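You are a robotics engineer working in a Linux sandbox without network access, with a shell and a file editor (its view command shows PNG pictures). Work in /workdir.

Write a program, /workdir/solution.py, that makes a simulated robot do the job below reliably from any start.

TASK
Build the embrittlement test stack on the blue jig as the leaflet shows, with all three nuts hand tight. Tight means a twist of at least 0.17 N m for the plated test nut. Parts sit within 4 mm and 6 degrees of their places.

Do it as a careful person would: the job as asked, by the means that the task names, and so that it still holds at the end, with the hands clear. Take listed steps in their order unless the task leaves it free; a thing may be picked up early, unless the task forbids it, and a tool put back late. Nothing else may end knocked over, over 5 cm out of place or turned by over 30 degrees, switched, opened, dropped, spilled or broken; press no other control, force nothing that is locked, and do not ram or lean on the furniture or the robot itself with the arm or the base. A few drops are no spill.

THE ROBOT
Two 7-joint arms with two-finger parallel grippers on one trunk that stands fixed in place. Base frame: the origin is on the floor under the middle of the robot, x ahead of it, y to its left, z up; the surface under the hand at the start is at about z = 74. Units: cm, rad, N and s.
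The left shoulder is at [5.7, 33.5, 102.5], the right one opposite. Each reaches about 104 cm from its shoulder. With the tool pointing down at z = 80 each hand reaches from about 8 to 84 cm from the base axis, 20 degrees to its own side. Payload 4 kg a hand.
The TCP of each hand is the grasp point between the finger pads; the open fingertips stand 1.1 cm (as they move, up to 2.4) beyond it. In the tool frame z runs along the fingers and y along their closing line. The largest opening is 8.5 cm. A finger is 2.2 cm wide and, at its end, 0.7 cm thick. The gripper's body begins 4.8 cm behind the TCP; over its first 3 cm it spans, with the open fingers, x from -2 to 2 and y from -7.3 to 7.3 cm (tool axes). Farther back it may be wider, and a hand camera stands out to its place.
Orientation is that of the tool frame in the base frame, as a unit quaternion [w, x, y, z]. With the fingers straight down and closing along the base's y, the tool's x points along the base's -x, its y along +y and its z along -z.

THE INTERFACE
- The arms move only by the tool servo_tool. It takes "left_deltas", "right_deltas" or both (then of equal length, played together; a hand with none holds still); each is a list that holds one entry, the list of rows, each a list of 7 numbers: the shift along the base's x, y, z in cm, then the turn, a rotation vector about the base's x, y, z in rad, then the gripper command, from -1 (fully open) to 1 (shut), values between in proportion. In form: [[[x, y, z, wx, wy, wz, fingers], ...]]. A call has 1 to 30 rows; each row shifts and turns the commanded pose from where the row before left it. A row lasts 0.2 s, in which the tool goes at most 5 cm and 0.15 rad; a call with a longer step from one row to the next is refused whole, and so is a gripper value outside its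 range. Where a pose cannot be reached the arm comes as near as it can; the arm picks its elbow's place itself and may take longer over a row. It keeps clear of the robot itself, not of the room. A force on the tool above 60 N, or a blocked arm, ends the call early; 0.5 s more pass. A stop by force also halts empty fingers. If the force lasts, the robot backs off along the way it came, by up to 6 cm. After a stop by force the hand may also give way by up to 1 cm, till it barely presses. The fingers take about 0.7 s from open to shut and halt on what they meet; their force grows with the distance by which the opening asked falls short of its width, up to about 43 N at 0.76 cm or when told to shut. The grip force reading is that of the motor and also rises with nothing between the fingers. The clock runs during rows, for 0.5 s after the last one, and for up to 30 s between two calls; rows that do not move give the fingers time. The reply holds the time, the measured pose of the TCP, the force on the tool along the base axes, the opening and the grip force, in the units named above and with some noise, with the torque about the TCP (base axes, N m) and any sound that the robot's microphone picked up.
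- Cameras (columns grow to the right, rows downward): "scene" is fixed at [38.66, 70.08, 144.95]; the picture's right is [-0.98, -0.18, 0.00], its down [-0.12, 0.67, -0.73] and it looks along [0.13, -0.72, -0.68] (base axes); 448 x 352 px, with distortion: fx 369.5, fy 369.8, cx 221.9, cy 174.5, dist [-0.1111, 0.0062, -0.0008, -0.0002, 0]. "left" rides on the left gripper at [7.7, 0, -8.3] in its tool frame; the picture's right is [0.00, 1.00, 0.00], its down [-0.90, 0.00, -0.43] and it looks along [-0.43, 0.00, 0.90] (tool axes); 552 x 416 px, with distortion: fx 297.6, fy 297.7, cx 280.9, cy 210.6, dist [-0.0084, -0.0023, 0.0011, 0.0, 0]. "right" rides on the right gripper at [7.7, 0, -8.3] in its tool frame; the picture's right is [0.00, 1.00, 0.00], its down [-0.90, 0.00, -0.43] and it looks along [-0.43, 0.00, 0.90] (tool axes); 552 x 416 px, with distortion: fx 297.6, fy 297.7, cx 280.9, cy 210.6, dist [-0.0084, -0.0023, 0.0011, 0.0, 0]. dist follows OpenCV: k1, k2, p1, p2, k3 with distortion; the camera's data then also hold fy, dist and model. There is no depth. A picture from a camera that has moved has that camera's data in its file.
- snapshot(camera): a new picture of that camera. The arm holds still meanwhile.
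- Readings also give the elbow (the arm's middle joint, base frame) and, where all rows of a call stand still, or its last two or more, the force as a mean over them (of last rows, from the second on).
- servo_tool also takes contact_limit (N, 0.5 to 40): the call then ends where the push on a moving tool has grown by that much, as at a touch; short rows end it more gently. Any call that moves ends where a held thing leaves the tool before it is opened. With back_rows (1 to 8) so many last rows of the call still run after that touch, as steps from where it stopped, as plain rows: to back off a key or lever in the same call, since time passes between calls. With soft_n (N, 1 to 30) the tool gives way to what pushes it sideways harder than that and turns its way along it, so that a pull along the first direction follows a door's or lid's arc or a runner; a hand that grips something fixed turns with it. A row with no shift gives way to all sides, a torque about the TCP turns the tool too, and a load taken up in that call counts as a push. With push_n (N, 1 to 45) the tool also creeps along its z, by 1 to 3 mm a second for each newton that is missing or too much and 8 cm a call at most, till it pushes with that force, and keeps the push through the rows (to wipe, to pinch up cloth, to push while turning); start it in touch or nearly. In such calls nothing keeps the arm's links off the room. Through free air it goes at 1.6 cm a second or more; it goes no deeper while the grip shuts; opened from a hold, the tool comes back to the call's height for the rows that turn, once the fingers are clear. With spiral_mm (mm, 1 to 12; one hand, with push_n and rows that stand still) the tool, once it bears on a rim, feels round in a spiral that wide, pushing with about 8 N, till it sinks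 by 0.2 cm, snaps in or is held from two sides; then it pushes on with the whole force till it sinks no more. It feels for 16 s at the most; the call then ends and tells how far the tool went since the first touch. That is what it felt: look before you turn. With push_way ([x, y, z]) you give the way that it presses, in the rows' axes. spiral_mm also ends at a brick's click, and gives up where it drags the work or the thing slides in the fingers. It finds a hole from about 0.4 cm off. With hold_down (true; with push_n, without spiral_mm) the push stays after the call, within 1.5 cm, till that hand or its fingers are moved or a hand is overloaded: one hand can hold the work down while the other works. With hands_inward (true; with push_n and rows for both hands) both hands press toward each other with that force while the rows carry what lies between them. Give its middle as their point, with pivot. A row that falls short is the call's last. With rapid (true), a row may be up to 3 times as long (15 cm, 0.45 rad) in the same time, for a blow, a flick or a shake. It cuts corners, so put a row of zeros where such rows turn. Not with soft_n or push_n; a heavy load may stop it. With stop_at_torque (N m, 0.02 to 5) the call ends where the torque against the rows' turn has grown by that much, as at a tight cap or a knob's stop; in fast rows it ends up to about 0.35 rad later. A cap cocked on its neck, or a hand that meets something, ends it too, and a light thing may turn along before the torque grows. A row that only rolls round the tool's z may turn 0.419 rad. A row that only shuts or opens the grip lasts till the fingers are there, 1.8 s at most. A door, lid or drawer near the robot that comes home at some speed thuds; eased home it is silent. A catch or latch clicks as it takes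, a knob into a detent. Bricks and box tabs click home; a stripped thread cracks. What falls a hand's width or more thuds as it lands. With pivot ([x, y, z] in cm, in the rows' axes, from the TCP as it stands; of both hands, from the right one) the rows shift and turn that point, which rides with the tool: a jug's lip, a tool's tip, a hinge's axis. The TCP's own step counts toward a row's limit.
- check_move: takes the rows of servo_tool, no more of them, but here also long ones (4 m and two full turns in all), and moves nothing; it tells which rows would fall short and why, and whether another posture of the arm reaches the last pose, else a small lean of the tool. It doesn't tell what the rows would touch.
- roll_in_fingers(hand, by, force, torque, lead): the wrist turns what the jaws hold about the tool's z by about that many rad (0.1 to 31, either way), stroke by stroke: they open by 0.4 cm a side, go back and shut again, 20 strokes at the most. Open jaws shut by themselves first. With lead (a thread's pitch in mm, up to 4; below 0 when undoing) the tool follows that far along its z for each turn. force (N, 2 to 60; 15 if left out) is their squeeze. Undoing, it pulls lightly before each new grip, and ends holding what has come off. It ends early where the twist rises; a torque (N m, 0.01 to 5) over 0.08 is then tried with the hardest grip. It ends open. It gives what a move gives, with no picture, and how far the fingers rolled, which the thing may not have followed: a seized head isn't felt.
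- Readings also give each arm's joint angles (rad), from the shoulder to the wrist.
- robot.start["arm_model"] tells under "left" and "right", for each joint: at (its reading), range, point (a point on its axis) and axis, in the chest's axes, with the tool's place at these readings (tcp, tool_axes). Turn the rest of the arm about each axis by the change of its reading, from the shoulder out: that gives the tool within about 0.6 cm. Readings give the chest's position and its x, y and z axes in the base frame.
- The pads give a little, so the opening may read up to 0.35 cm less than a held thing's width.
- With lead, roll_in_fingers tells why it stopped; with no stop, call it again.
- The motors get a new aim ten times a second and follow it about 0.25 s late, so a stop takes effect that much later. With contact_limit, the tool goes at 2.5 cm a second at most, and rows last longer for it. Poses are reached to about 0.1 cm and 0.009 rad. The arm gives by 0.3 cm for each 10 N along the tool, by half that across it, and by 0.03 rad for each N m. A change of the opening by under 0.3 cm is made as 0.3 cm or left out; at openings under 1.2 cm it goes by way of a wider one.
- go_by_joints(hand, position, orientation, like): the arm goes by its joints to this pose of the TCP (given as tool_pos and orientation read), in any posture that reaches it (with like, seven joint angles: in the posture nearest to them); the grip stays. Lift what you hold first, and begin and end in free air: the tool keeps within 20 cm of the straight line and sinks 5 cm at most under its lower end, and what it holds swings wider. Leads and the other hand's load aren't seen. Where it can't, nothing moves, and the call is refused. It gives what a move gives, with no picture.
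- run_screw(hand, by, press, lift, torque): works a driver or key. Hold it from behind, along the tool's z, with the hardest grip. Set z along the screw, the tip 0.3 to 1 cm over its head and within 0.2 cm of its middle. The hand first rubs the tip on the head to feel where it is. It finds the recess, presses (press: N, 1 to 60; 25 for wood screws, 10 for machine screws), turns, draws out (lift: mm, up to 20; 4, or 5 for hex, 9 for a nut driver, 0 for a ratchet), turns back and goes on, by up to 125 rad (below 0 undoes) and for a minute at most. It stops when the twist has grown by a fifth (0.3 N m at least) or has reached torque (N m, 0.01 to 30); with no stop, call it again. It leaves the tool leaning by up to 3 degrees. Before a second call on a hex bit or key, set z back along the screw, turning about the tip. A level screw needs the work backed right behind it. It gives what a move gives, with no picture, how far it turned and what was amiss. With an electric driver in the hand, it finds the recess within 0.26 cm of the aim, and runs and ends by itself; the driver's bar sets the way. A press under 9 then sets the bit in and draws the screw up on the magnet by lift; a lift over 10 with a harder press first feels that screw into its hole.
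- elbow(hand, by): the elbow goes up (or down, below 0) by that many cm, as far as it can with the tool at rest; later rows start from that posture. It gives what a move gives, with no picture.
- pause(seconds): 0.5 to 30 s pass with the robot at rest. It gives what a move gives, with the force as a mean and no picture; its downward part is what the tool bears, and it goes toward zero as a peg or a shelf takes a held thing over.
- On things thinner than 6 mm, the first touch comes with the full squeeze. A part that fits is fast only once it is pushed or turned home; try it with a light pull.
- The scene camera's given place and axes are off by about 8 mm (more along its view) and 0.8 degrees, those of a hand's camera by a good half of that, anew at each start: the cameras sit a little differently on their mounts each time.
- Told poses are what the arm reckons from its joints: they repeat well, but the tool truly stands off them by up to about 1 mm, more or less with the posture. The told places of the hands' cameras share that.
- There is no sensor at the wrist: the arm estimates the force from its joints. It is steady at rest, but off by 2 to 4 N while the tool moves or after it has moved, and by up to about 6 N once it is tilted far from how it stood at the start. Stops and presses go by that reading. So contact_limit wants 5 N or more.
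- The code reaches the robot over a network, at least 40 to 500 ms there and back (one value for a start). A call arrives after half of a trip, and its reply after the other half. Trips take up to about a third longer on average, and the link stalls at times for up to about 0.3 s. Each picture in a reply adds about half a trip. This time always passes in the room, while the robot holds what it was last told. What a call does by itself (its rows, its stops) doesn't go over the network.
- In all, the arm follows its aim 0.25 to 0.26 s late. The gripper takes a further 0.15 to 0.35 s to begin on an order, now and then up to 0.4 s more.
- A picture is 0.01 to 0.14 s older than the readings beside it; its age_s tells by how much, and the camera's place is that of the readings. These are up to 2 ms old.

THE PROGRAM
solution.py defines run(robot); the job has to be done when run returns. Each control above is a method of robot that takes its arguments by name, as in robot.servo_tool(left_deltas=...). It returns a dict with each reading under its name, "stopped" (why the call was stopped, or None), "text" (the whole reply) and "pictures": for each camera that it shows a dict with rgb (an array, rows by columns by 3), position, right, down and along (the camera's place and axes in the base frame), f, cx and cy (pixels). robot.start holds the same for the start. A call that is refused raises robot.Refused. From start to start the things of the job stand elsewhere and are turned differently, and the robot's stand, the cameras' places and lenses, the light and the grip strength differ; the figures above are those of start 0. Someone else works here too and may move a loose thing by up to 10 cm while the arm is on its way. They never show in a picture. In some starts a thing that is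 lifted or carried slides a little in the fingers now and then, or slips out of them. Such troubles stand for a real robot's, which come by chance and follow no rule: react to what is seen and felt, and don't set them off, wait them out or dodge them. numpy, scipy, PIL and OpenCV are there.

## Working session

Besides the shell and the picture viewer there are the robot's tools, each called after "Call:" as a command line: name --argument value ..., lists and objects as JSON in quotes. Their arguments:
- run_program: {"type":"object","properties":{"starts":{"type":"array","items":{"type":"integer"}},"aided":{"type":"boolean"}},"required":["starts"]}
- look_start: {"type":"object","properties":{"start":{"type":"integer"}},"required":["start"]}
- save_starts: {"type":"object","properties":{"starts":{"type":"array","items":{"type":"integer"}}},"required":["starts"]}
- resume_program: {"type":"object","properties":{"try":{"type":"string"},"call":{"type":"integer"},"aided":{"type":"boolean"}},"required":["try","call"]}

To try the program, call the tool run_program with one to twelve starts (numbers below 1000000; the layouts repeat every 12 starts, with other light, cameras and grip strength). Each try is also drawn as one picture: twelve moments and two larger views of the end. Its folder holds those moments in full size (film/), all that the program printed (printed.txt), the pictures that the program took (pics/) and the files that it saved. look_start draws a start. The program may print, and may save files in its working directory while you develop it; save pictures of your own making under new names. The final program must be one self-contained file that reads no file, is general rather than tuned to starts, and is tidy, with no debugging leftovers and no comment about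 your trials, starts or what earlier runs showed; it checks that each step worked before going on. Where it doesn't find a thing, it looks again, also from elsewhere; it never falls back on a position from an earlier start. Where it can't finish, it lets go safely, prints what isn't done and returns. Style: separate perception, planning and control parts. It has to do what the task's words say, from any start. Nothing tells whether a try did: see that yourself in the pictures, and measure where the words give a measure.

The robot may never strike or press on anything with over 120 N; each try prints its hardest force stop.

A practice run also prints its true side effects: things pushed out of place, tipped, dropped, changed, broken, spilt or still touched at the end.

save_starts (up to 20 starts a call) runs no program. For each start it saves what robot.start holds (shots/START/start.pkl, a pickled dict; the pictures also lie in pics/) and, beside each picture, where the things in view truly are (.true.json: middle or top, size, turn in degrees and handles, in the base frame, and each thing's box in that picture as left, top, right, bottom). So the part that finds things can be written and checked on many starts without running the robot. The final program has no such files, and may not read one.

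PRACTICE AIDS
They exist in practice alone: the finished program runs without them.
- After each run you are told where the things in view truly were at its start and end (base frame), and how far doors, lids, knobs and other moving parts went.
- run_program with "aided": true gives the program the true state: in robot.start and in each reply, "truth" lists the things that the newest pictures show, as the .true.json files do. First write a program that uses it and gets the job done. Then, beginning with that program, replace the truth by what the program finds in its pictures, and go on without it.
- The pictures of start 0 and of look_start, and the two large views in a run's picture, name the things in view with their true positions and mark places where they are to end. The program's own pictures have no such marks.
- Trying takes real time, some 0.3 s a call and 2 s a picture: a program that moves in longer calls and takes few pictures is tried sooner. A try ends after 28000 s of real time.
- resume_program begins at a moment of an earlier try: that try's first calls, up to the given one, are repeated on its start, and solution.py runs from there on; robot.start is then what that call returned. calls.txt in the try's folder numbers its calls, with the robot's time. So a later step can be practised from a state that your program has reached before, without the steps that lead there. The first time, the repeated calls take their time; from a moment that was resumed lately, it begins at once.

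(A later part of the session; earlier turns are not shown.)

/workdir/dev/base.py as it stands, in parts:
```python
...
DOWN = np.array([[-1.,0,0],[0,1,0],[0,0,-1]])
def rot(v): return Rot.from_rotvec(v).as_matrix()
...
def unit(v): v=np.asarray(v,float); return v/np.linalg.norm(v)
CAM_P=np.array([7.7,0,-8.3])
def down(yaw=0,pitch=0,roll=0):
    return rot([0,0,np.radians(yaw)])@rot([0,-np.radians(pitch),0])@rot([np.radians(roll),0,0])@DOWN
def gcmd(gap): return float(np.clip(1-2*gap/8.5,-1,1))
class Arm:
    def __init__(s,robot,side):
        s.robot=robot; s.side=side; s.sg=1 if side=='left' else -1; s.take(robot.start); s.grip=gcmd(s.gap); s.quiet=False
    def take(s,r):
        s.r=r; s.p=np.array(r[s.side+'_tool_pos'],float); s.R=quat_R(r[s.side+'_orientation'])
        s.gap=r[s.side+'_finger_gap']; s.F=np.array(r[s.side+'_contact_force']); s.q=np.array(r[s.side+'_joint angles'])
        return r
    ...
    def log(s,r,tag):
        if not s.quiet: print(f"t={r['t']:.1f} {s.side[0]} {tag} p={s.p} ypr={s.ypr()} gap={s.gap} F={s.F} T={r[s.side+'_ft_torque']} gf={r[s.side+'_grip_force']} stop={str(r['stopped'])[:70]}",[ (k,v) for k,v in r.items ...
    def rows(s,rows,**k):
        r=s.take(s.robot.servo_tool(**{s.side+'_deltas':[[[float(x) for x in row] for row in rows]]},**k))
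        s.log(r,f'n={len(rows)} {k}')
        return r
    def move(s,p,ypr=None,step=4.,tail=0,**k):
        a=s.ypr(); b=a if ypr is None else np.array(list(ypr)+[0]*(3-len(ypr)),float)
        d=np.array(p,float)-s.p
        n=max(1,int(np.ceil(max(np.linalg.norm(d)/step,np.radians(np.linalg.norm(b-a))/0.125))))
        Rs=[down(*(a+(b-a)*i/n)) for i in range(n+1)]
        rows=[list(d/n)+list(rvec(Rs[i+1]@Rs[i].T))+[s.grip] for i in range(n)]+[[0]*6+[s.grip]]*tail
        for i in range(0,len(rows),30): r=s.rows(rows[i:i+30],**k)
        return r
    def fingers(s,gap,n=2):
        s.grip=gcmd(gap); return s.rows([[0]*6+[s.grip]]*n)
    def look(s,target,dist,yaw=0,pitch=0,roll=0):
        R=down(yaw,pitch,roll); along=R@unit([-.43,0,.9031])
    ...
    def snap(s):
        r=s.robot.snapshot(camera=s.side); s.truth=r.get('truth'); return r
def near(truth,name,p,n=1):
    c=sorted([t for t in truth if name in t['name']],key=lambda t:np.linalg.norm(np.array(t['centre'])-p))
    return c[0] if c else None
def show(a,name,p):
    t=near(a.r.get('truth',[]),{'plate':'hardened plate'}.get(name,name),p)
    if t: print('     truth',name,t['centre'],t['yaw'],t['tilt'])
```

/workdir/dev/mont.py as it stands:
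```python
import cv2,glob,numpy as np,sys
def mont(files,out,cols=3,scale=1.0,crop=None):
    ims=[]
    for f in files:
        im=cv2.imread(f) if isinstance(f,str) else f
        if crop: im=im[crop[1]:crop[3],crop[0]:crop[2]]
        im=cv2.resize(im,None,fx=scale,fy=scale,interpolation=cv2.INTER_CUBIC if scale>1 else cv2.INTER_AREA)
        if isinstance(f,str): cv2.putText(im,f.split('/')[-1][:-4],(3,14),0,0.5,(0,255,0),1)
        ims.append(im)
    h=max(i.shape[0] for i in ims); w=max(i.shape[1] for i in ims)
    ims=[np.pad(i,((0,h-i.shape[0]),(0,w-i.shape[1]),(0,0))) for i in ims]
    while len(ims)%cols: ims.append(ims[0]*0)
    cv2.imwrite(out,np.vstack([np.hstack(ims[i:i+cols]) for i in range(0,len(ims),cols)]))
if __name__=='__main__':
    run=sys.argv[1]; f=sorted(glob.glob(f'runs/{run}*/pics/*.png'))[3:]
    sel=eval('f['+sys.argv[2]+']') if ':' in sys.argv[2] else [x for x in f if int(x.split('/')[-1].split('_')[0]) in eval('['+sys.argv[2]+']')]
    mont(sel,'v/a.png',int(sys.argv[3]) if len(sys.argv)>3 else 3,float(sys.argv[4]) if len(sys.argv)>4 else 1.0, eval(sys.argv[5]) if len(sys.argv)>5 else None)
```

View /workdir/v/a.png

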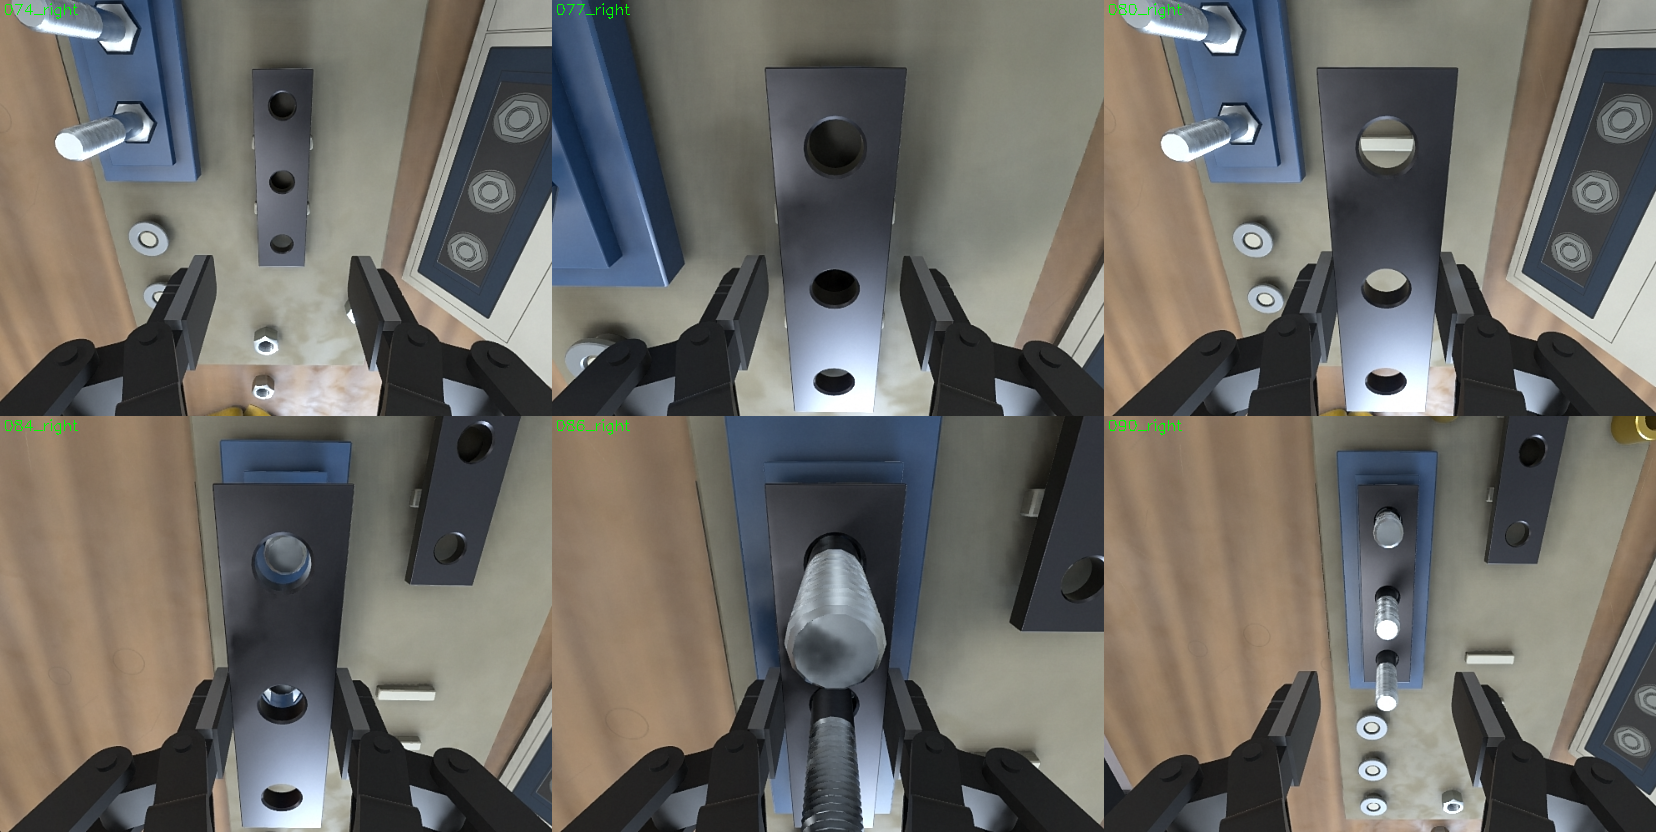

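```bash
cd /workdir; python3 - <<'E'
s=open('dev/base.py').read()
s=s.replace("s.quiet=False","s.quiet=False; s.cp=s.p.copy(); s.ca=s.ypr()")
s=s.replace("a=s.ypr(); b=a if","a=s.ca; b=a if").replace("d=np.array(p,float)-s.p\n","d=np.array(p,float)-s.cp\n")
s=s.replace("""        for i in range(0,len(rows),30): r=s.rows(rows[i:i+30],**k)
""","""        for i in range(0,len(rows),30): r=s.rows(rows[i:i+30],**k)
        if r['stopped']: u=unit(d); s.cp=s.cp+u*((s.p-s.cp)@u)
        else: s.cp=np.array(p,float)
        s.ca=b
""")
open('dev/base.py','w').write(s)
E
cat > dev/e4.py <<'E'
def run(robot):
    L=Arm(robot,'left'); R=Arm(robot,'right')
    R.move([50,-30,100],(0,0))
    A=L
    for s,k,ypr,err in (([63.5,8.4],-1,(90,0),(0.1,0)),([76.3,19.1],0,(0,10),(0.15,0)),([77,7.2],1,(0,15),(0,0.2))):
        A.grip=gcmd(4.4); A.quiet=True
        A.move([*s,92],ypr); A.snap()
        A.move([*s,78],ypr,tail=1)
        A.quiet=False
        A.fingers(0); show(A,'sleeve',A.p)
        A.quiet=True
        A.move([*s,92],ypr); A.snap()
        P=np.array([59.5,-5+5.5*k])+err
        if ypr[1]: ypr=(45,ypr[1])
        A.move([*P,92],ypr)
        A.quiet=False
        A.move([*P,87.8],ypr,tail=1); A.snap(); show(A,'sleeve',A.p)
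        A.move([*P,81.3],ypr,step=.4,contact_limit=8); A.snap(); show(A,'sleeve',A.p)
        A.quiet=True
        A.fingers(3.8); A.move([*P,92]); show(A,'sleeve',[*P,80]); A.snap()
    A.grip=gcmd(5.6)
    A.move([69.5,5,92],(90,0)); A.snap()
    A.move([69.5,5,77.7],(90,0),tail=2)
    A.fingers(0); show(A,'plate',A.p)
    A.move([69.5,5,90],(90,0)); A.snap()
    A.move([59.5,-5,90],(90,0))
    A.quiet=False
    A.move([59.65,-5.1,86.8],(90,0),tail=2); A.snap(); show(A,'plate',A.p)
    A.move([59.65,-5.1,82.8],(90,0),step=.4,contact_limit=8); A.snap(); show(A,'plate',A.p)
    A.quiet=True
    A.fingers(5.6); A.move([59.5,-5,92]); show(A,'plate',A.p); A.snap()
    A.move([50,30,100],(0,0))
    A=R
    for y,k,err in ((-20.5,1,(0,0)),(-27,0,(0.1,0)),(-33.5,-1,(0,0.15))):
        A.grip=gcmd(4.6); ypr=(-90,0); A.quiet=True
        A.move([58,y,90],ypr); A.snap()
        A.move([58,y,77.9],ypr,tail=1); A.snap()
        A.quiet=False
        A.fingers(0); show(A,'washer',A.p)
        A.quiet=True
        A.move([58,y,90],ypr); A.snap()
        P=np.array([59.5,-5+5.5*k])+err
        A.move([*P,90],ypr)
        A.quiet=False
        A.move([*P,86.9],ypr,tail=1); A.snap(); show(A,'washer',A.p)
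        A.move([*P,83.8],ypr,step=.3,contact_limit=6); A.snap(); show(A,'washer',A.p)
        A.quiet=True
        A.fingers(4.2); A.move([*P,92]); show(A,'washer',[*P,83]); A.snap()
E
cat dev/base.py dev/e4.py > solution.py
```

```text
(no output)
```

Call:
resume_program --try "runs/007_start4" --call 75 --aided true

```text
start 4: the program ran to its end; ended at 213 s after 103 calls; force stops 0; side effects: none; picture: runs/008_start4/film.png
truly, at the start (base frame, cm): hardened plate middle [69.5, 5.0, 76.3], turned -90.0 degrees; hardened plate middle [69.5, -15.0, 76.3], turned -90.0 degrees; plated test bolt middle [75.6, -2.0, 78.7], turned 157.0 degrees; spacer sleeve middle [63.5, 8.4, 76.2], turned -9.0 degrees; hardened washer middle [58.0, -20.5, 76.0], turned -90.0 degrees; plated test bolt middle [70.4, 23.6, 78.7], turned 76.0 degrees; spacer sleeve middle [77.0, 7.2, 76.2], turned 53.0 degrees; hardened washer middle [58.0, -27.0, 76.0], turned -90.0 degrees; plated test bolt middle [65.2, 25.2, 78.7], turned 121.0 degrees; spacer sleeve middle [76.3, 19.1, 76.2], turned 122.0 degrees; hardened washer middle [58.0, -33.5, 76.0], turned -90.0 degrees; plated test nut middle [77.2, -28.6, 75.7], turned -145.0 degrees; plated test nut middle [67.3, -42.1, 74.7], turned 38.0 degrees; plated test nut middle [67.9, -33.1, 75.7], turned 123.0 degrees; bolt jig middle [59.5, -5.0, 76.3], turned -90.0 degrees; beige kit board middle [66.5, -5.0, 75.0], turned -90.0 degrees
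truly, at the end (base frame, cm): hardened plate middle [59.6, -5.0, 81.8], turned -90.0 degrees; hardened plate middle [59.6, -4.9, 78.3], turned -90.0 degrees; plated test bolt middle [59.5, 0.5, 80.5], turned 150.0 degrees; spacer sleeve middle [59.6, -10.4, 80.0], turned 0.0 degrees; hardened washer middle [59.5, 0.6, 82.5], turned -90.0 degrees; plated test bolt middle [59.5, -5.0, 80.5], turned 90.0 degrees; spacer sleeve middle [59.5, 0.6, 80.0], turned 90.0 degrees; hardened washer middle [59.6, -5.0, 82.5], turned -90.0 degrees; plated test bolt middle [59.5, -10.5, 80.5], turned 151.0 degrees; spacer sleeve middle [59.6, -5.0, 80.0], turned 168.0 degrees; hardened washer middle [59.6, -10.4, 82.5], turned -90.0 degrees; plated test nut middle [77.2, -28.6, 75.7], turned -145.0 degrees; plated test nut middle [67.3, -42.1, 74.7], turned 38.0 degrees; plated test nut middle [67.9, -33.1, 75.7], turned 123.0 degrees; bolt jig middle [59.5, -5.0, 76.3], turned -90.0 degrees; beige kit board middle [66.5, -5.0, 75.0], turned -90.0 degrees
} p=[59.59 -5.22 86.77] ypr=[90.    0.08  0.24] gap=4.0 F=[ 1.3  0.4 -5.2] T=[0.12, 0.45, 0.2] gf=43.8 stop=None []
     truth plate [59.7, -5.2, 85.4] -90.0 0
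t=156.9 l n=10 {'contact_limit': 8} p=[59.57 -5.07 85.91] ypr=[90.    0.16  0.16] gap=4.0 F=[-0.8  1.3 -5.6] T=[0.1, 0.15, 0.02] gf=43.8 stop=stopped in row 4 (left hand): the force on the tool changed by as much []
     truth plate [59.6, -5.1, 84.5] -90.0 0
     truth plate [59.6, -5.0, 81.8] -90.0 0
t=169.1 r n=2 {} p=[ 57.99 -20.53  77.96] ypr=[-89.84   0.16   0.32] gap=3.13 F=[ 0.2 -0.2  1.4] T=[0.08, -0.05, 0.04] gf=43.6 stop=None []
     truth washer [58.0, -20.5, 76.0] -90.0 0
t=173.3 r n=2 {} p=[59.57  0.47 86.93] ypr=[-89.84   0.16   0.32] gap=3.13 F=[2.  0.5 1.6] T=[0.0, 0.27, -0.01] gf=44.1 stop=None []
     truth washer [59.6, 0.5, 84.9] -90.0 0
t=176.1 r n=11 {'contact_limit': 6} p=[59.54  0.55 84.66] ypr=[-89.84   0.16   0.32] gap=3.13 F=[ 0.1 -0.6  3.3] T=[0.43, -0.11, -0.11] gf=44.0 stop=stopped in row 11 (right hand): the force on the tool changed by as mu []
     truth washer [59.5, 0.5, 82.7] -90.0 0
     truth washer [59.5, 0.6, 82.5] -91.0 0
t=185.4 r n=2 {} p=[ 58.07 -27.05  77.92] ypr=[-89.84   0.24   0.08] gap=3.13 F=[ 0.6 -0.2  1.4] T=[0.06, -0.08, 0.01] gf=43.8 stop=None []
     truth washer [58.1, -27.0, 76.0] -90.0 0
t=191.1 r n=2 {} p=[59.7  -5.06 86.86] ypr=[-89.84   0.24   0.08] gap=3.13 F=[-0.2 -0.7  2. ] T=[0.21, -0.01, -0.23] gf=43.1 stop=None []
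     truth washer [59.7, -5.0, 84.9] -90.0 0
t=193.8 r n=11 {'contact_limit': 6} p=[59.65 -5.03 84.67] ypr=[-89.84   0.24   0.08] gap=3.13 F=[0.  0.1 3.4] T=[0.14, 0.13, -0.1] gf=43.9 stop=stopped in row 11 (right hand): the force on the tool changed by as mu []
     truth washer [59.6, -5.0, 82.7] -90.0 0
     truth washer [59.6, -5.0, 82.5] -90.0 0
t=203.3 r n=2 {} p=[ 58.04 -33.46  77.88] ypr=[-89.84   0.16   0.16] gap=3.13 F=[1.3 0.7 1.9] T=[0.0, 0.2, -0.05] gf=44.3 stop=None []
     truth washer [58.0, -33.5, 76.0] -90.0 0
t=207.6 r n=2 {} p=[ 59.57 -10.33  86.88] ypr=[-89.84   0.08   0.24] gap=3.13 F=[-0.2 -0.8  1.7] T=[0.24, -0.16, -0.04] gf=43.7 stop=None []
     truth washer [59.6, -10.4, 85.0] -90.0 0
t=210.3 r n=11 {'contact_limit': 6} p=[ 59.59 -10.37  84.67] ypr=[-89.84   0.08   0.08] gap=3.13 F=[-0.8 -2.   2.4] T=[0.22, -0.07, 0.12] gf=43.8 stop=stopped in row 11 (right hand): the force on the tool changed by as mu []
     truth washer [59.6, -10.4, 82.8] -90.0 0
     truth washer [59.6, -10.4, 82.5] -90.0 0
```

```bash
cd /workdir; cut -c1-140 runs/008_start4/printed.txt | head -24 | tail -22; tail -1 runs/008_start4/calls.txt; cat > dev/e5.py <<'E'
def run(robot):
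    L=Arm(robot,'left'); R=Arm(robot,'right')
    A=R
    for n,yw,k,err,pitch in (([67.3,-42.1,74.75],38,1,(0,0),0),([67.9,-33.1,75.75],123,0,(0.15,0),0)):
        y=(yw+90)%60-60
        A.grip=gcmd(4.0); ypr=(y,pitch); A.quiet=True
        A.move([n[0],n[1],90],ypr); A.snap()
        A.move([n[0],n[1],n[2]+1.95],ypr,tail=1); A.snap()
        A.quiet=False
        A.fingers(0); show(A,'test nut',A.p)
        A.quiet=True
        A.move([n[0],n[1],92],ypr); A.snap()
        P=np.array([59.5,-5+5.5*k])+err
        ypr=(-90,0)
        A.move([*P,92],ypr)
        A.quiet=False
        A.move([*P,87.8],ypr,tail=1); A.snap(); show(A,'test nut',A.p)
        A.move([*P,85.5],ypr,step=.3,contact_limit=6); A.snap(); show(A,'test nut',A.p)
        for i,by in enumerate((3,10,31,31)):
            t=time.time()
            r=A.take(robot.roll_in_fingers(hand=A.side,by=by,force=20,torque=0.4,lead=2.0)); A.log(r,'roll'); print(time.time()-t)
            A.snap(); show(A,'test nut',A.p); show(A,'jig',A.p);show(A,'test bolt',A.p)
        A.cp=A.p.copy(); A.ca=A.ypr(); A.grip=gcmd(A.gap)
        A.quiet=True
        A.move([*P,92]); A.snap()
E
cat dev/base.py dev/e5.py > solution.py
```

```text
     truth sleeve [63.6, 8.4, 76.3] -9.0 0
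t=100.1 l n=3 {} p=[ 59.64 -10.52  87.82] ypr=[89.84  0.08  0.08] gap=2.92 F=[ 0.6  0.6 -2.5] T=[0.09, 0.13, 0.02] gf=43.6 stop=None []
     truth sleeve [59.7, -10.5, 86.1] -9.0 0
t=104.5 l n=17 {'contact_limit': 8} p=[ 59.57 -10.6   81.79] ypr=[89.84 -0.24  0.08] gap=2.81 F=[-2.   0.2 -1.6] T=[-0.03, -0.1, 0.1] gf=43.
     truth sleeve [59.6, -10.5, 80.1] 1.0 2
     truth sleeve [59.6, -10.4, 80.0] 0.0 0
t=114.1 l n=2 {} p=[76.24 19.02 77.95] ypr=[ 0.13  9.98 -0.13] gap=2.95 F=[-0.8  0.2  0.5] T=[-0.03, -0.12, -0.01] gf=44.2 stop=None []
     truth sleeve [76.3, 19.1, 76.3] 123.0 0
t=119.0 l n=3 {} p=[59.65 -4.96 87.79] ypr=[44.99 10.08  0.05] gap=2.95 F=[ 0.  -0.6 -1.2] T=[0.12, 0.2, 0.03] gf=43.7 stop=None []
     truth sleeve [59.7, -4.9, 86.1] 168.0 0
t=123.1 l n=17 {'contact_limit': 8} p=[59.56 -5.02 81.73] ypr=[44.99 10.08  0.05] gap=2.95 F=[-3.2  0.3  0.5] T=[-0.18, -0.25, -0.11] gf=43.
     truth sleeve [59.6, -5.0, 80.0] 168.0 0
     truth sleeve [59.6, -5.0, 80.0] 168.0 0
t=133.5 l n=2 {} p=[76.97  7.21 78.06] ypr=[-0.35 14.93  0.05] gap=2.77 F=[ 0.5 -0.2 -0.9] T=[0.33, 0.13, 0.08] gf=43.3 stop=None []
     truth sleeve [76.9, 7.3, 76.3] 45.0 0
t=138.2 l n=3 {} p=[59.39  0.65 87.83] ypr=[44.57 15.09  0.15] gap=2.77 F=[-0.3  0.  -0.9] T=[-0.03, -0.04, 0.1] gf=43.8 stop=None []
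     truth sleeve [59.4, 0.6, 86.0] 90.0 0
t=142.6 l n=17 {'contact_limit': 8} p=[59.47  0.62 81.86] ypr=[44.57 15.09  0.15] gap=2.77 F=[-0.6 -0.6  1.1] T=[-0.01, 0.11, 0.06] gf=43.9 
     truth sleeve [59.4, 0.6, 80.0] 90.0 0
     truth sleeve [59.4, 0.6, 80.0] 90.0 0
     truth plate [69.5, 5.0, 76.3] -90.0 0
t=155.4 l n=3 {} p=[59.59 -5.22 86.77] ypr=[90.    0.08  0.24] gap=4.0 F=[ 1.3  0.4 -5.2] T=[0.12, 0.45, 0.2] gf=43.8 stop=None []
178 212.8 s snapshot
```

Call:
resume_program --try "runs/008_start4" --call 178 --aided true

```text
start 4: the program ran to its end; ended at 612 s after 44 calls; force stops 0; side effects: none; picture: runs/009_start4/film.png
truly, at the start (base frame, cm): hardened plate middle [69.5, 5.0, 76.3], turned -90.0 degrees; hardened plate middle [69.5, -15.0, 76.3], turned -90.0 degrees; plated test bolt middle [75.6, -2.0, 78.7], turned 157.0 degrees; spacer sleeve middle [63.5, 8.4, 76.2], turned -9.0 degrees; hardened washer middle [58.0, -20.5, 76.0], turned -90.0 degrees; plated test bolt middle [70.4, 23.6, 78.7], turned 76.0 degrees; spacer sleeve middle [77.0, 7.2, 76.2], turned 53.0 degrees; hardened washer middle [58.0, -27.0, 76.0], turned -90.0 degrees; plated test bolt middle [65.2, 25.2, 78.7], turned 121.0 degrees; spacer sleeve middle [76.3, 19.1, 76.2], turned 122.0 degrees; hardened washer middle [58.0, -33.5, 76.0], turned -90.0 degrees; plated test nut middle [77.2, -28.6, 75.7], turned -145.0 degrees; plated test nut middle [67.3, -42.1, 74.7], turned 38.0 degrees; plated test nut middle [67.9, -33.1, 75.7], turned 123.0 degrees; bolt jig middle [59.5, -5.0, 76.3], turned -90.0 degrees; beige kit board middle [66.5, -5.0, 75.0], turned -90.0 degrees
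truly, at the end (base frame, cm): hardened plate middle [59.6, -5.0, 81.8], turned -90.0 degrees; hardened plate middle [59.6, -5.0, 78.3], turned -90.0 degrees; plated test bolt middle [59.5, 0.5, 80.5], turned 146.0 degrees; spacer sleeve middle [59.6, -10.5, 80.0], turned 0.0 degrees; hardened washer middle [59.5, 0.5, 82.5], turned -90.0 degrees; plated test bolt middle [59.5, -5.0, 80.5], turned 87.0 degrees; spacer sleeve middle [59.5, 0.5, 80.0], turned 90.0 degrees; hardened washer middle [59.6, -5.0, 82.5], turned -90.0 degrees; plated test bolt middle [59.5, -10.5, 80.5], turned 151.0 degrees; spacer sleeve middle [59.6, -5.0, 80.0], turned 168.0 degrees; hardened washer middle [59.6, -10.5, 82.5], turned -83.0 degrees; plated test nut middle [77.2, -28.6, 75.7], turned -145.0 degrees; plated test nut middle [59.5, 0.5, 83.4], turned -19.0 degrees; plated test nut middle [59.5, -5.0, 83.4], turned 45.0 degrees; bolt jig middle [59.5, -5.0, 76.3], turned -90.0 degrees; beige kit board middle [66.5, -5.0, 75.0], turned -90.0 degrees
est nut [59.5, 0.5, 83.8] -55.0 0
     truth jig [59.5, -5.0, 76.3] -90.0 0
     truth test bolt [59.5, 0.5, 80.5] 146.0 0
t=409.3 r roll p=[59.49  0.49 85.53] ypr=[-227.8    -0.68   -0.17] gap=3.6 F=[ 0.2 -1.7  1.1] T=[0.3, 0.07, -0.02] gf=0.0 stop=the twist at the wrist rose to the torque asked for [('fingers rolled', 11.449), ('strokes', 6)]
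143.2271900177002
     truth test nut [59.5, 0.5, 83.4] -19.0 0
     truth jig [59.5, -5.0, 76.3] -90.0 0
     truth test bolt [59.5, 0.5, 80.5] 146.0 0
t=420.1 r n=2 {} p=[ 67.88 -33.11  77.66] ypr=[-27.07  -0.     0.  ] gap=2.41 F=[-0.6 -0.8  2.6] T=[0.18, -0.28, -0.06] gf=43.9 stop=None []
     truth test nut [67.9, -33.1, 75.7] 123.0 0
t=426.5 r n=3 {} p=[59.63 -5.03 87.75] ypr=[-90.16  -0.16  -0.  ] gap=2.41 F=[ 1.5 -0.5  1.5] T=[0.09, 0.13, -0.11] gf=43.4 stop=None []
     truth test nut [59.6, -5.1, 85.9] 60.0 0
t=428.4 r n=8 {'contact_limit': 6} p=[59.58 -4.97 86.51] ypr=[-90.16  -0.08  -0.08] gap=2.41 F=[-1.2 -0.2  3.5] T=[0.17, 0.02, 0.14] gf=43.6 stop=stopped in row 6 (right hand): the force on the tool changed by as muc []
     truth test nut [59.6, -5.0, 84.6] 60.0 0
t=437.4 r roll p=[59.69 -5.12 86.45] ypr=[-261.97    0.33    0.14] gap=3.6 F=[ 0.8 -1.   1.7] T=[0.2, 0.11, -0.1] gf=0.2 stop=None [('fingers rolled', 3.002), ('strokes', 2)]
25.989473342895508
     truth test nut [59.6, -5.0, 84.5] -112.0 0
     truth jig [59.5, -5.0, 76.3] -90.0 0
     truth test bolt [59.6, -5.0, 80.5] 89.0 0
t=483.9 r roll p=[59.55 -5.01 86.18] ypr=[65.    0.29 -0.18] gap=3.6 F=[ 0.5 -1.8  1.5] T=[0.31, 0.05, 0.09] gf=0.1 stop=None [('fingers rolled', 10.001), ('strokes', 4)]
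91.00415825843811
     truth test nut [59.5, -5.0, 84.2] 35.0 0
     truth jig [59.5, -5.0, 76.3] -90.0 0
     truth test bolt [59.5, -5.0, 80.5] 89.0 0
t=544.0 r roll p=[59.53 -5.04 85.91] ypr=[24.82 -0.45  0.1 ] gap=3.6 F=[ 0.6 -0.7  0. ] T=[0.22, -0.06, -0.09] gf=0.2 stop=None [('fingers rolled', 13.265), ('strokes', 5)]
117.13056898117065
     truth test nut [59.5, -5.0, 83.8] -5.0 0
     truth jig [59.5, -5.0, 76.3] -90.0 0
     truth test bolt [59.5, -5.0, 80.5] 88.0 0
t=610.7 r roll p=[59.58 -5.06 85.72] ypr=[-223.95    0.36    0.64] gap=3.6 F=[-0.6 -0.2  1.8] T=[0.11, -0.23, -0.25] gf=0.0 stop=the twist at the wrist rose to the torque asked for [('fingers rolled', 11.449), ('strokes', 6)]
125.88750457763672
     truth test nut [59.5, -5.0, 83.4] 45.0 0
     truth jig [59.5, -5.0, 76.3] -90.0 0
     truth test bolt [59.5, -5.0, 80.5] 87.0 0
```

```bash
cd /workdir; cut -c1-250 runs/009_start4/printed.txt | head -22; python3 dev/mont.py 009 0:12 4 1.5 "(150,150,410,380)"
```

```text
t=218.4 r n=2 {} p=[ 67.25 -42.06  76.71] ypr=[-51.85   0.05  -0.1 ] gap=2.41 F=[ 0.2 -0.7  1.2] T=[0.18, -0.09, -0.08] gf=43.4 stop=None []
     truth test nut [67.3, -42.1, 74.7] 38.0 0
t=223.8 r n=3 {} p=[59.49  0.5  87.84] ypr=[-89.84  -0.    -0.16] gap=2.41 F=[-0.2 -0.5  1.6] T=[0.22, -0.11, -0.08] gf=43.9 stop=None []
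     truth test nut [59.5, 0.4, 85.9] 0.0 0
t=225.8 r n=8 {'contact_limit': 6} p=[59.55  0.56 86.59] ypr=[-89.84  -0.    -0.16] gap=2.41 F=[-0.8 -1.1  2.6] T=[0.25, -0.33, -0.07] gf=44.2 stop=stopped in row 7 (right hand): the force on the tool changed by as muc []
     truth test nut [59.5, 0.5, 84.6] 0.0 0
t=234.8 r roll p=[59.51  0.37 86.48] ypr=[-261.97   -0.08    0.09] gap=3.6 F=[ 0.7 -0.5  2.9] T=[0.23, 0.14, 0.04] gf=0.0 stop=None [('fingers rolled', 3.002), ('strokes', 2)]
29.469579458236694
     truth test nut [59.5, 0.5, 84.5] -172.0 0
     truth jig [59.5, -5.0, 76.3] -90.0 0
     truth test bolt [59.5, 0.5, 80.5] 149.0 0
t=282.0 r roll p=[59.51  0.52 86.15] ypr=[64.68  0.21  0.55] gap=3.6 F=[1.3 0.  2.3] T=[0.07, 0.14, -0.11] gf=0.0 stop=None [('fingers rolled', 10.001), ('strokes', 4)]
105.07049822807312
     truth test nut [59.5, 0.5, 84.2] -25.0 0
     truth jig [59.5, -5.0, 76.3] -90.0 0
     truth test bolt [59.5, 0.5, 80.5] 147.0 0
t=342.0 r roll p=[59.55  0.48 85.8 ] ypr=[34.91  0.36  0.01] gap=3.6 F=[-0.2 -0.4  1.2] T=[0.21, -0.16, -0.21] gf=0.1 stop=None [('fingers rolled', 13.09), ('strokes', 5)]
138.749098777771
     truth test nut [59.5, 0.5, 83.8] -55.0 0
     truth jig [59.5, -5.0, 76.3] -90.0 0
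     truth test bolt [59.5, 0.5, 80.5] 146.0 0
t=409.3 r roll p=[59.49  0.49 85.53] ypr=[-227.8    -0.68   -0.17] gap=3.6 F=[ 0.2 -1.7  1.1] T=[0.3, 0.07, -0.02] gf=0.0 stop=the twist at the wrist rose to the torque asked for [('fingers rolled', 11.449), ('strokes', 6)]
```

View /workdir/v/a.png

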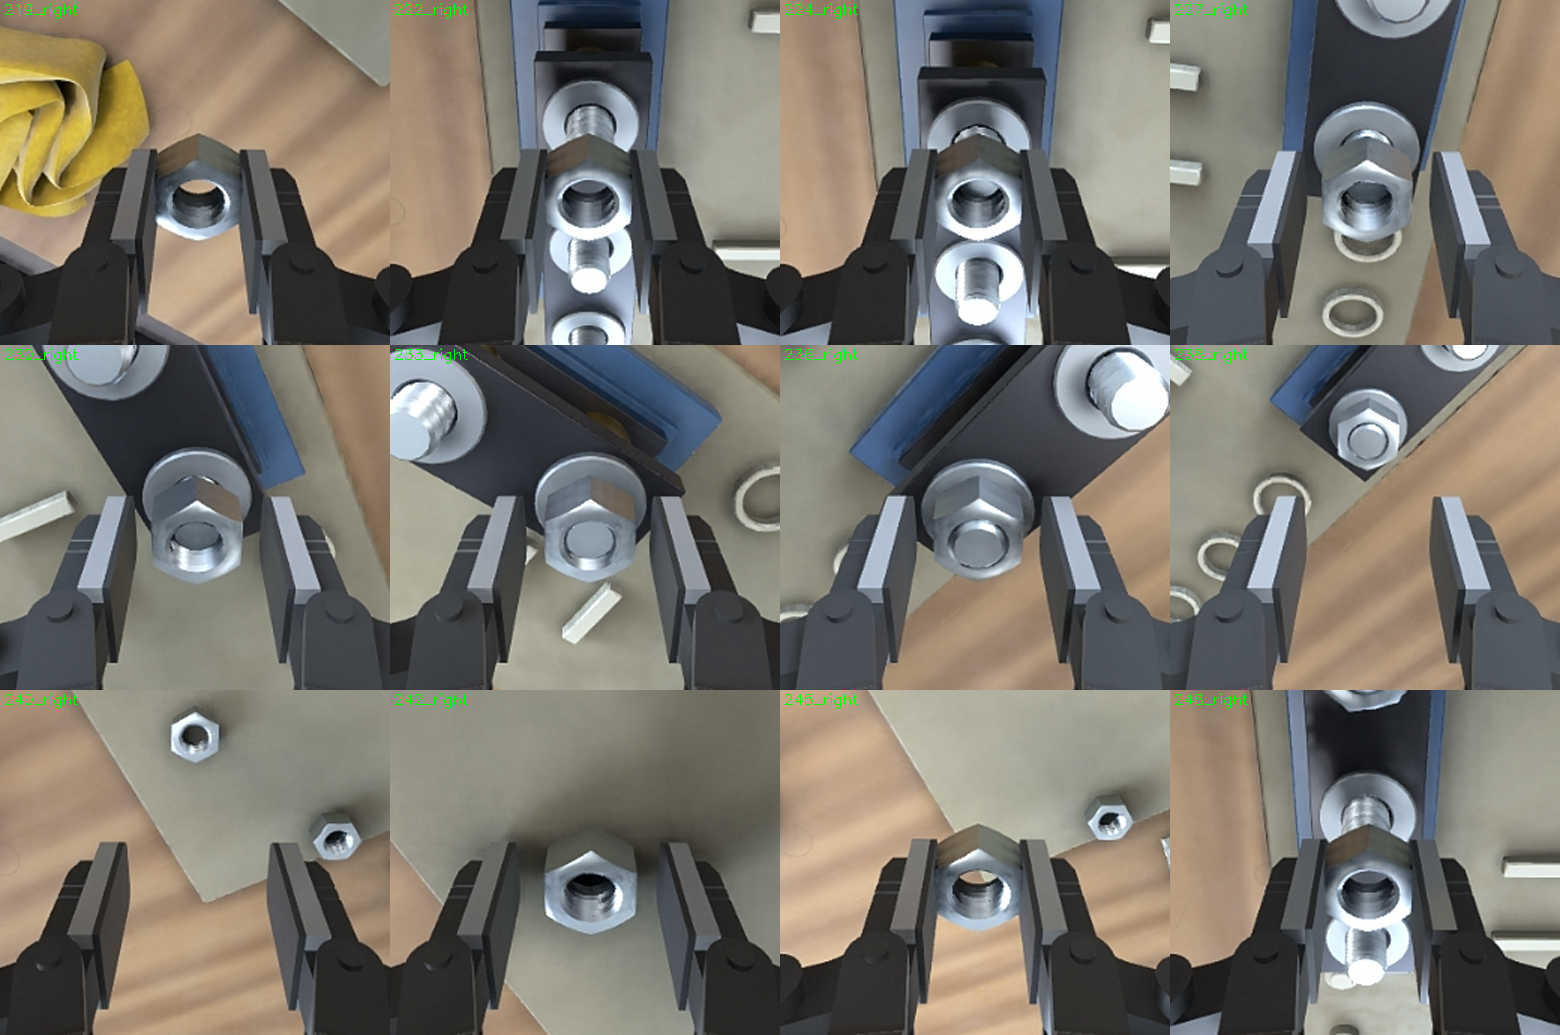

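```bash
cd /workdir; cat > dev/e6.py <<'E'
def wrist_ok(A,p,R,lim=71.5):
    S=np.array([5.7,33.5*A.sg,102.5]); W=np.array(p)-R[:,2]*30.95
    return np.linalg.norm(W-S)<lim
def tilted(yaw,pitch,az):
    # lean along azimuth az
    R=rot(np.radians(pitch)*np.array([np.sin(np.radians(az)),-np.cos(np.radians(az)),0]))@down(yaw)
    y,p,r=Rot.from_matrix(R@DOWN.T).as_euler('ZYX',degrees=True)
    y=yaw+(y-yaw+180)%360-180
    return (y,-p,r)
def view(A,target,dist,spin,lean=0):
    az=np.degrees(np.arctan2(target[1]-33.5*A.sg,target[0]-5.7))
    for l in range(lean,40,4):
        ypr=tilted(az+A.sg*spin,l,az); R=down(*ypr)
        p=np.array(target)-R@unit([-.43,0,.9031])*dist-R@CAM_P
        if wrist_ok(A,p,R): break
    A.move(p,ypr,tail=1); A.snap()
    DATA.append((A.side,{k:v for k,v in A.r.items() if k not in('text','pictures')},A.last))
    if np.linalg.norm(A.p-p)>.3: print('short',A.p-p,A.q)
DATA=[]
def run(robot):
    L=Arm(robot,'left'); R=Arm(robot,'right'); L.quiet=R.quiet=True
    truth=robot.start['truth']
    J=np.array(near(truth,'jig',[60,0,76])['centre'])+[0,0,1.3]
    things={tuple(t['centre']):t for t in truth}
    R.move([38,-42,105],(-30,0))
    for A in (L,R):
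        for dist,spin,lean,off in ((22,20,0,0),(23,80,-8,0),(22,140,0,0),(23,200,10,0),(24,70,25,0)):
            view(A,J,dist,spin,lean)
        for dx,dy in ((10,10),(8,32),(-12,30)):
            view(A,J+[dx,A.sg*dy,-3],36,20)
            for t in A.last['truth']: things[tuple(t['centre'])]=t
        for c,t in things.items():
            if ('test' in t['name'] and 'leaflet' not in t['name'] or 'sleeve' in t['name']) and (c[1]>=0)==(A is L):
                d=26 if 'bolt' in t['name'] or c[1]>J[1]+32 else 23
                view(A,c,d+1,15); view(A,c,d,95)
        A.move([38,42*A.sg,105],(30*A.sg,0))
    pickle.dump((robot.start,DATA,list(things.values())),open('data.pkl','wb'))
E
sed -i "s/s.truth=r.get('truth'); return r/s.truth=r.get('truth'); s.last=r; return r/" dev/base.py
cat dev/base.py dev/e6.py > solution.py
```

```text
(no output)
```

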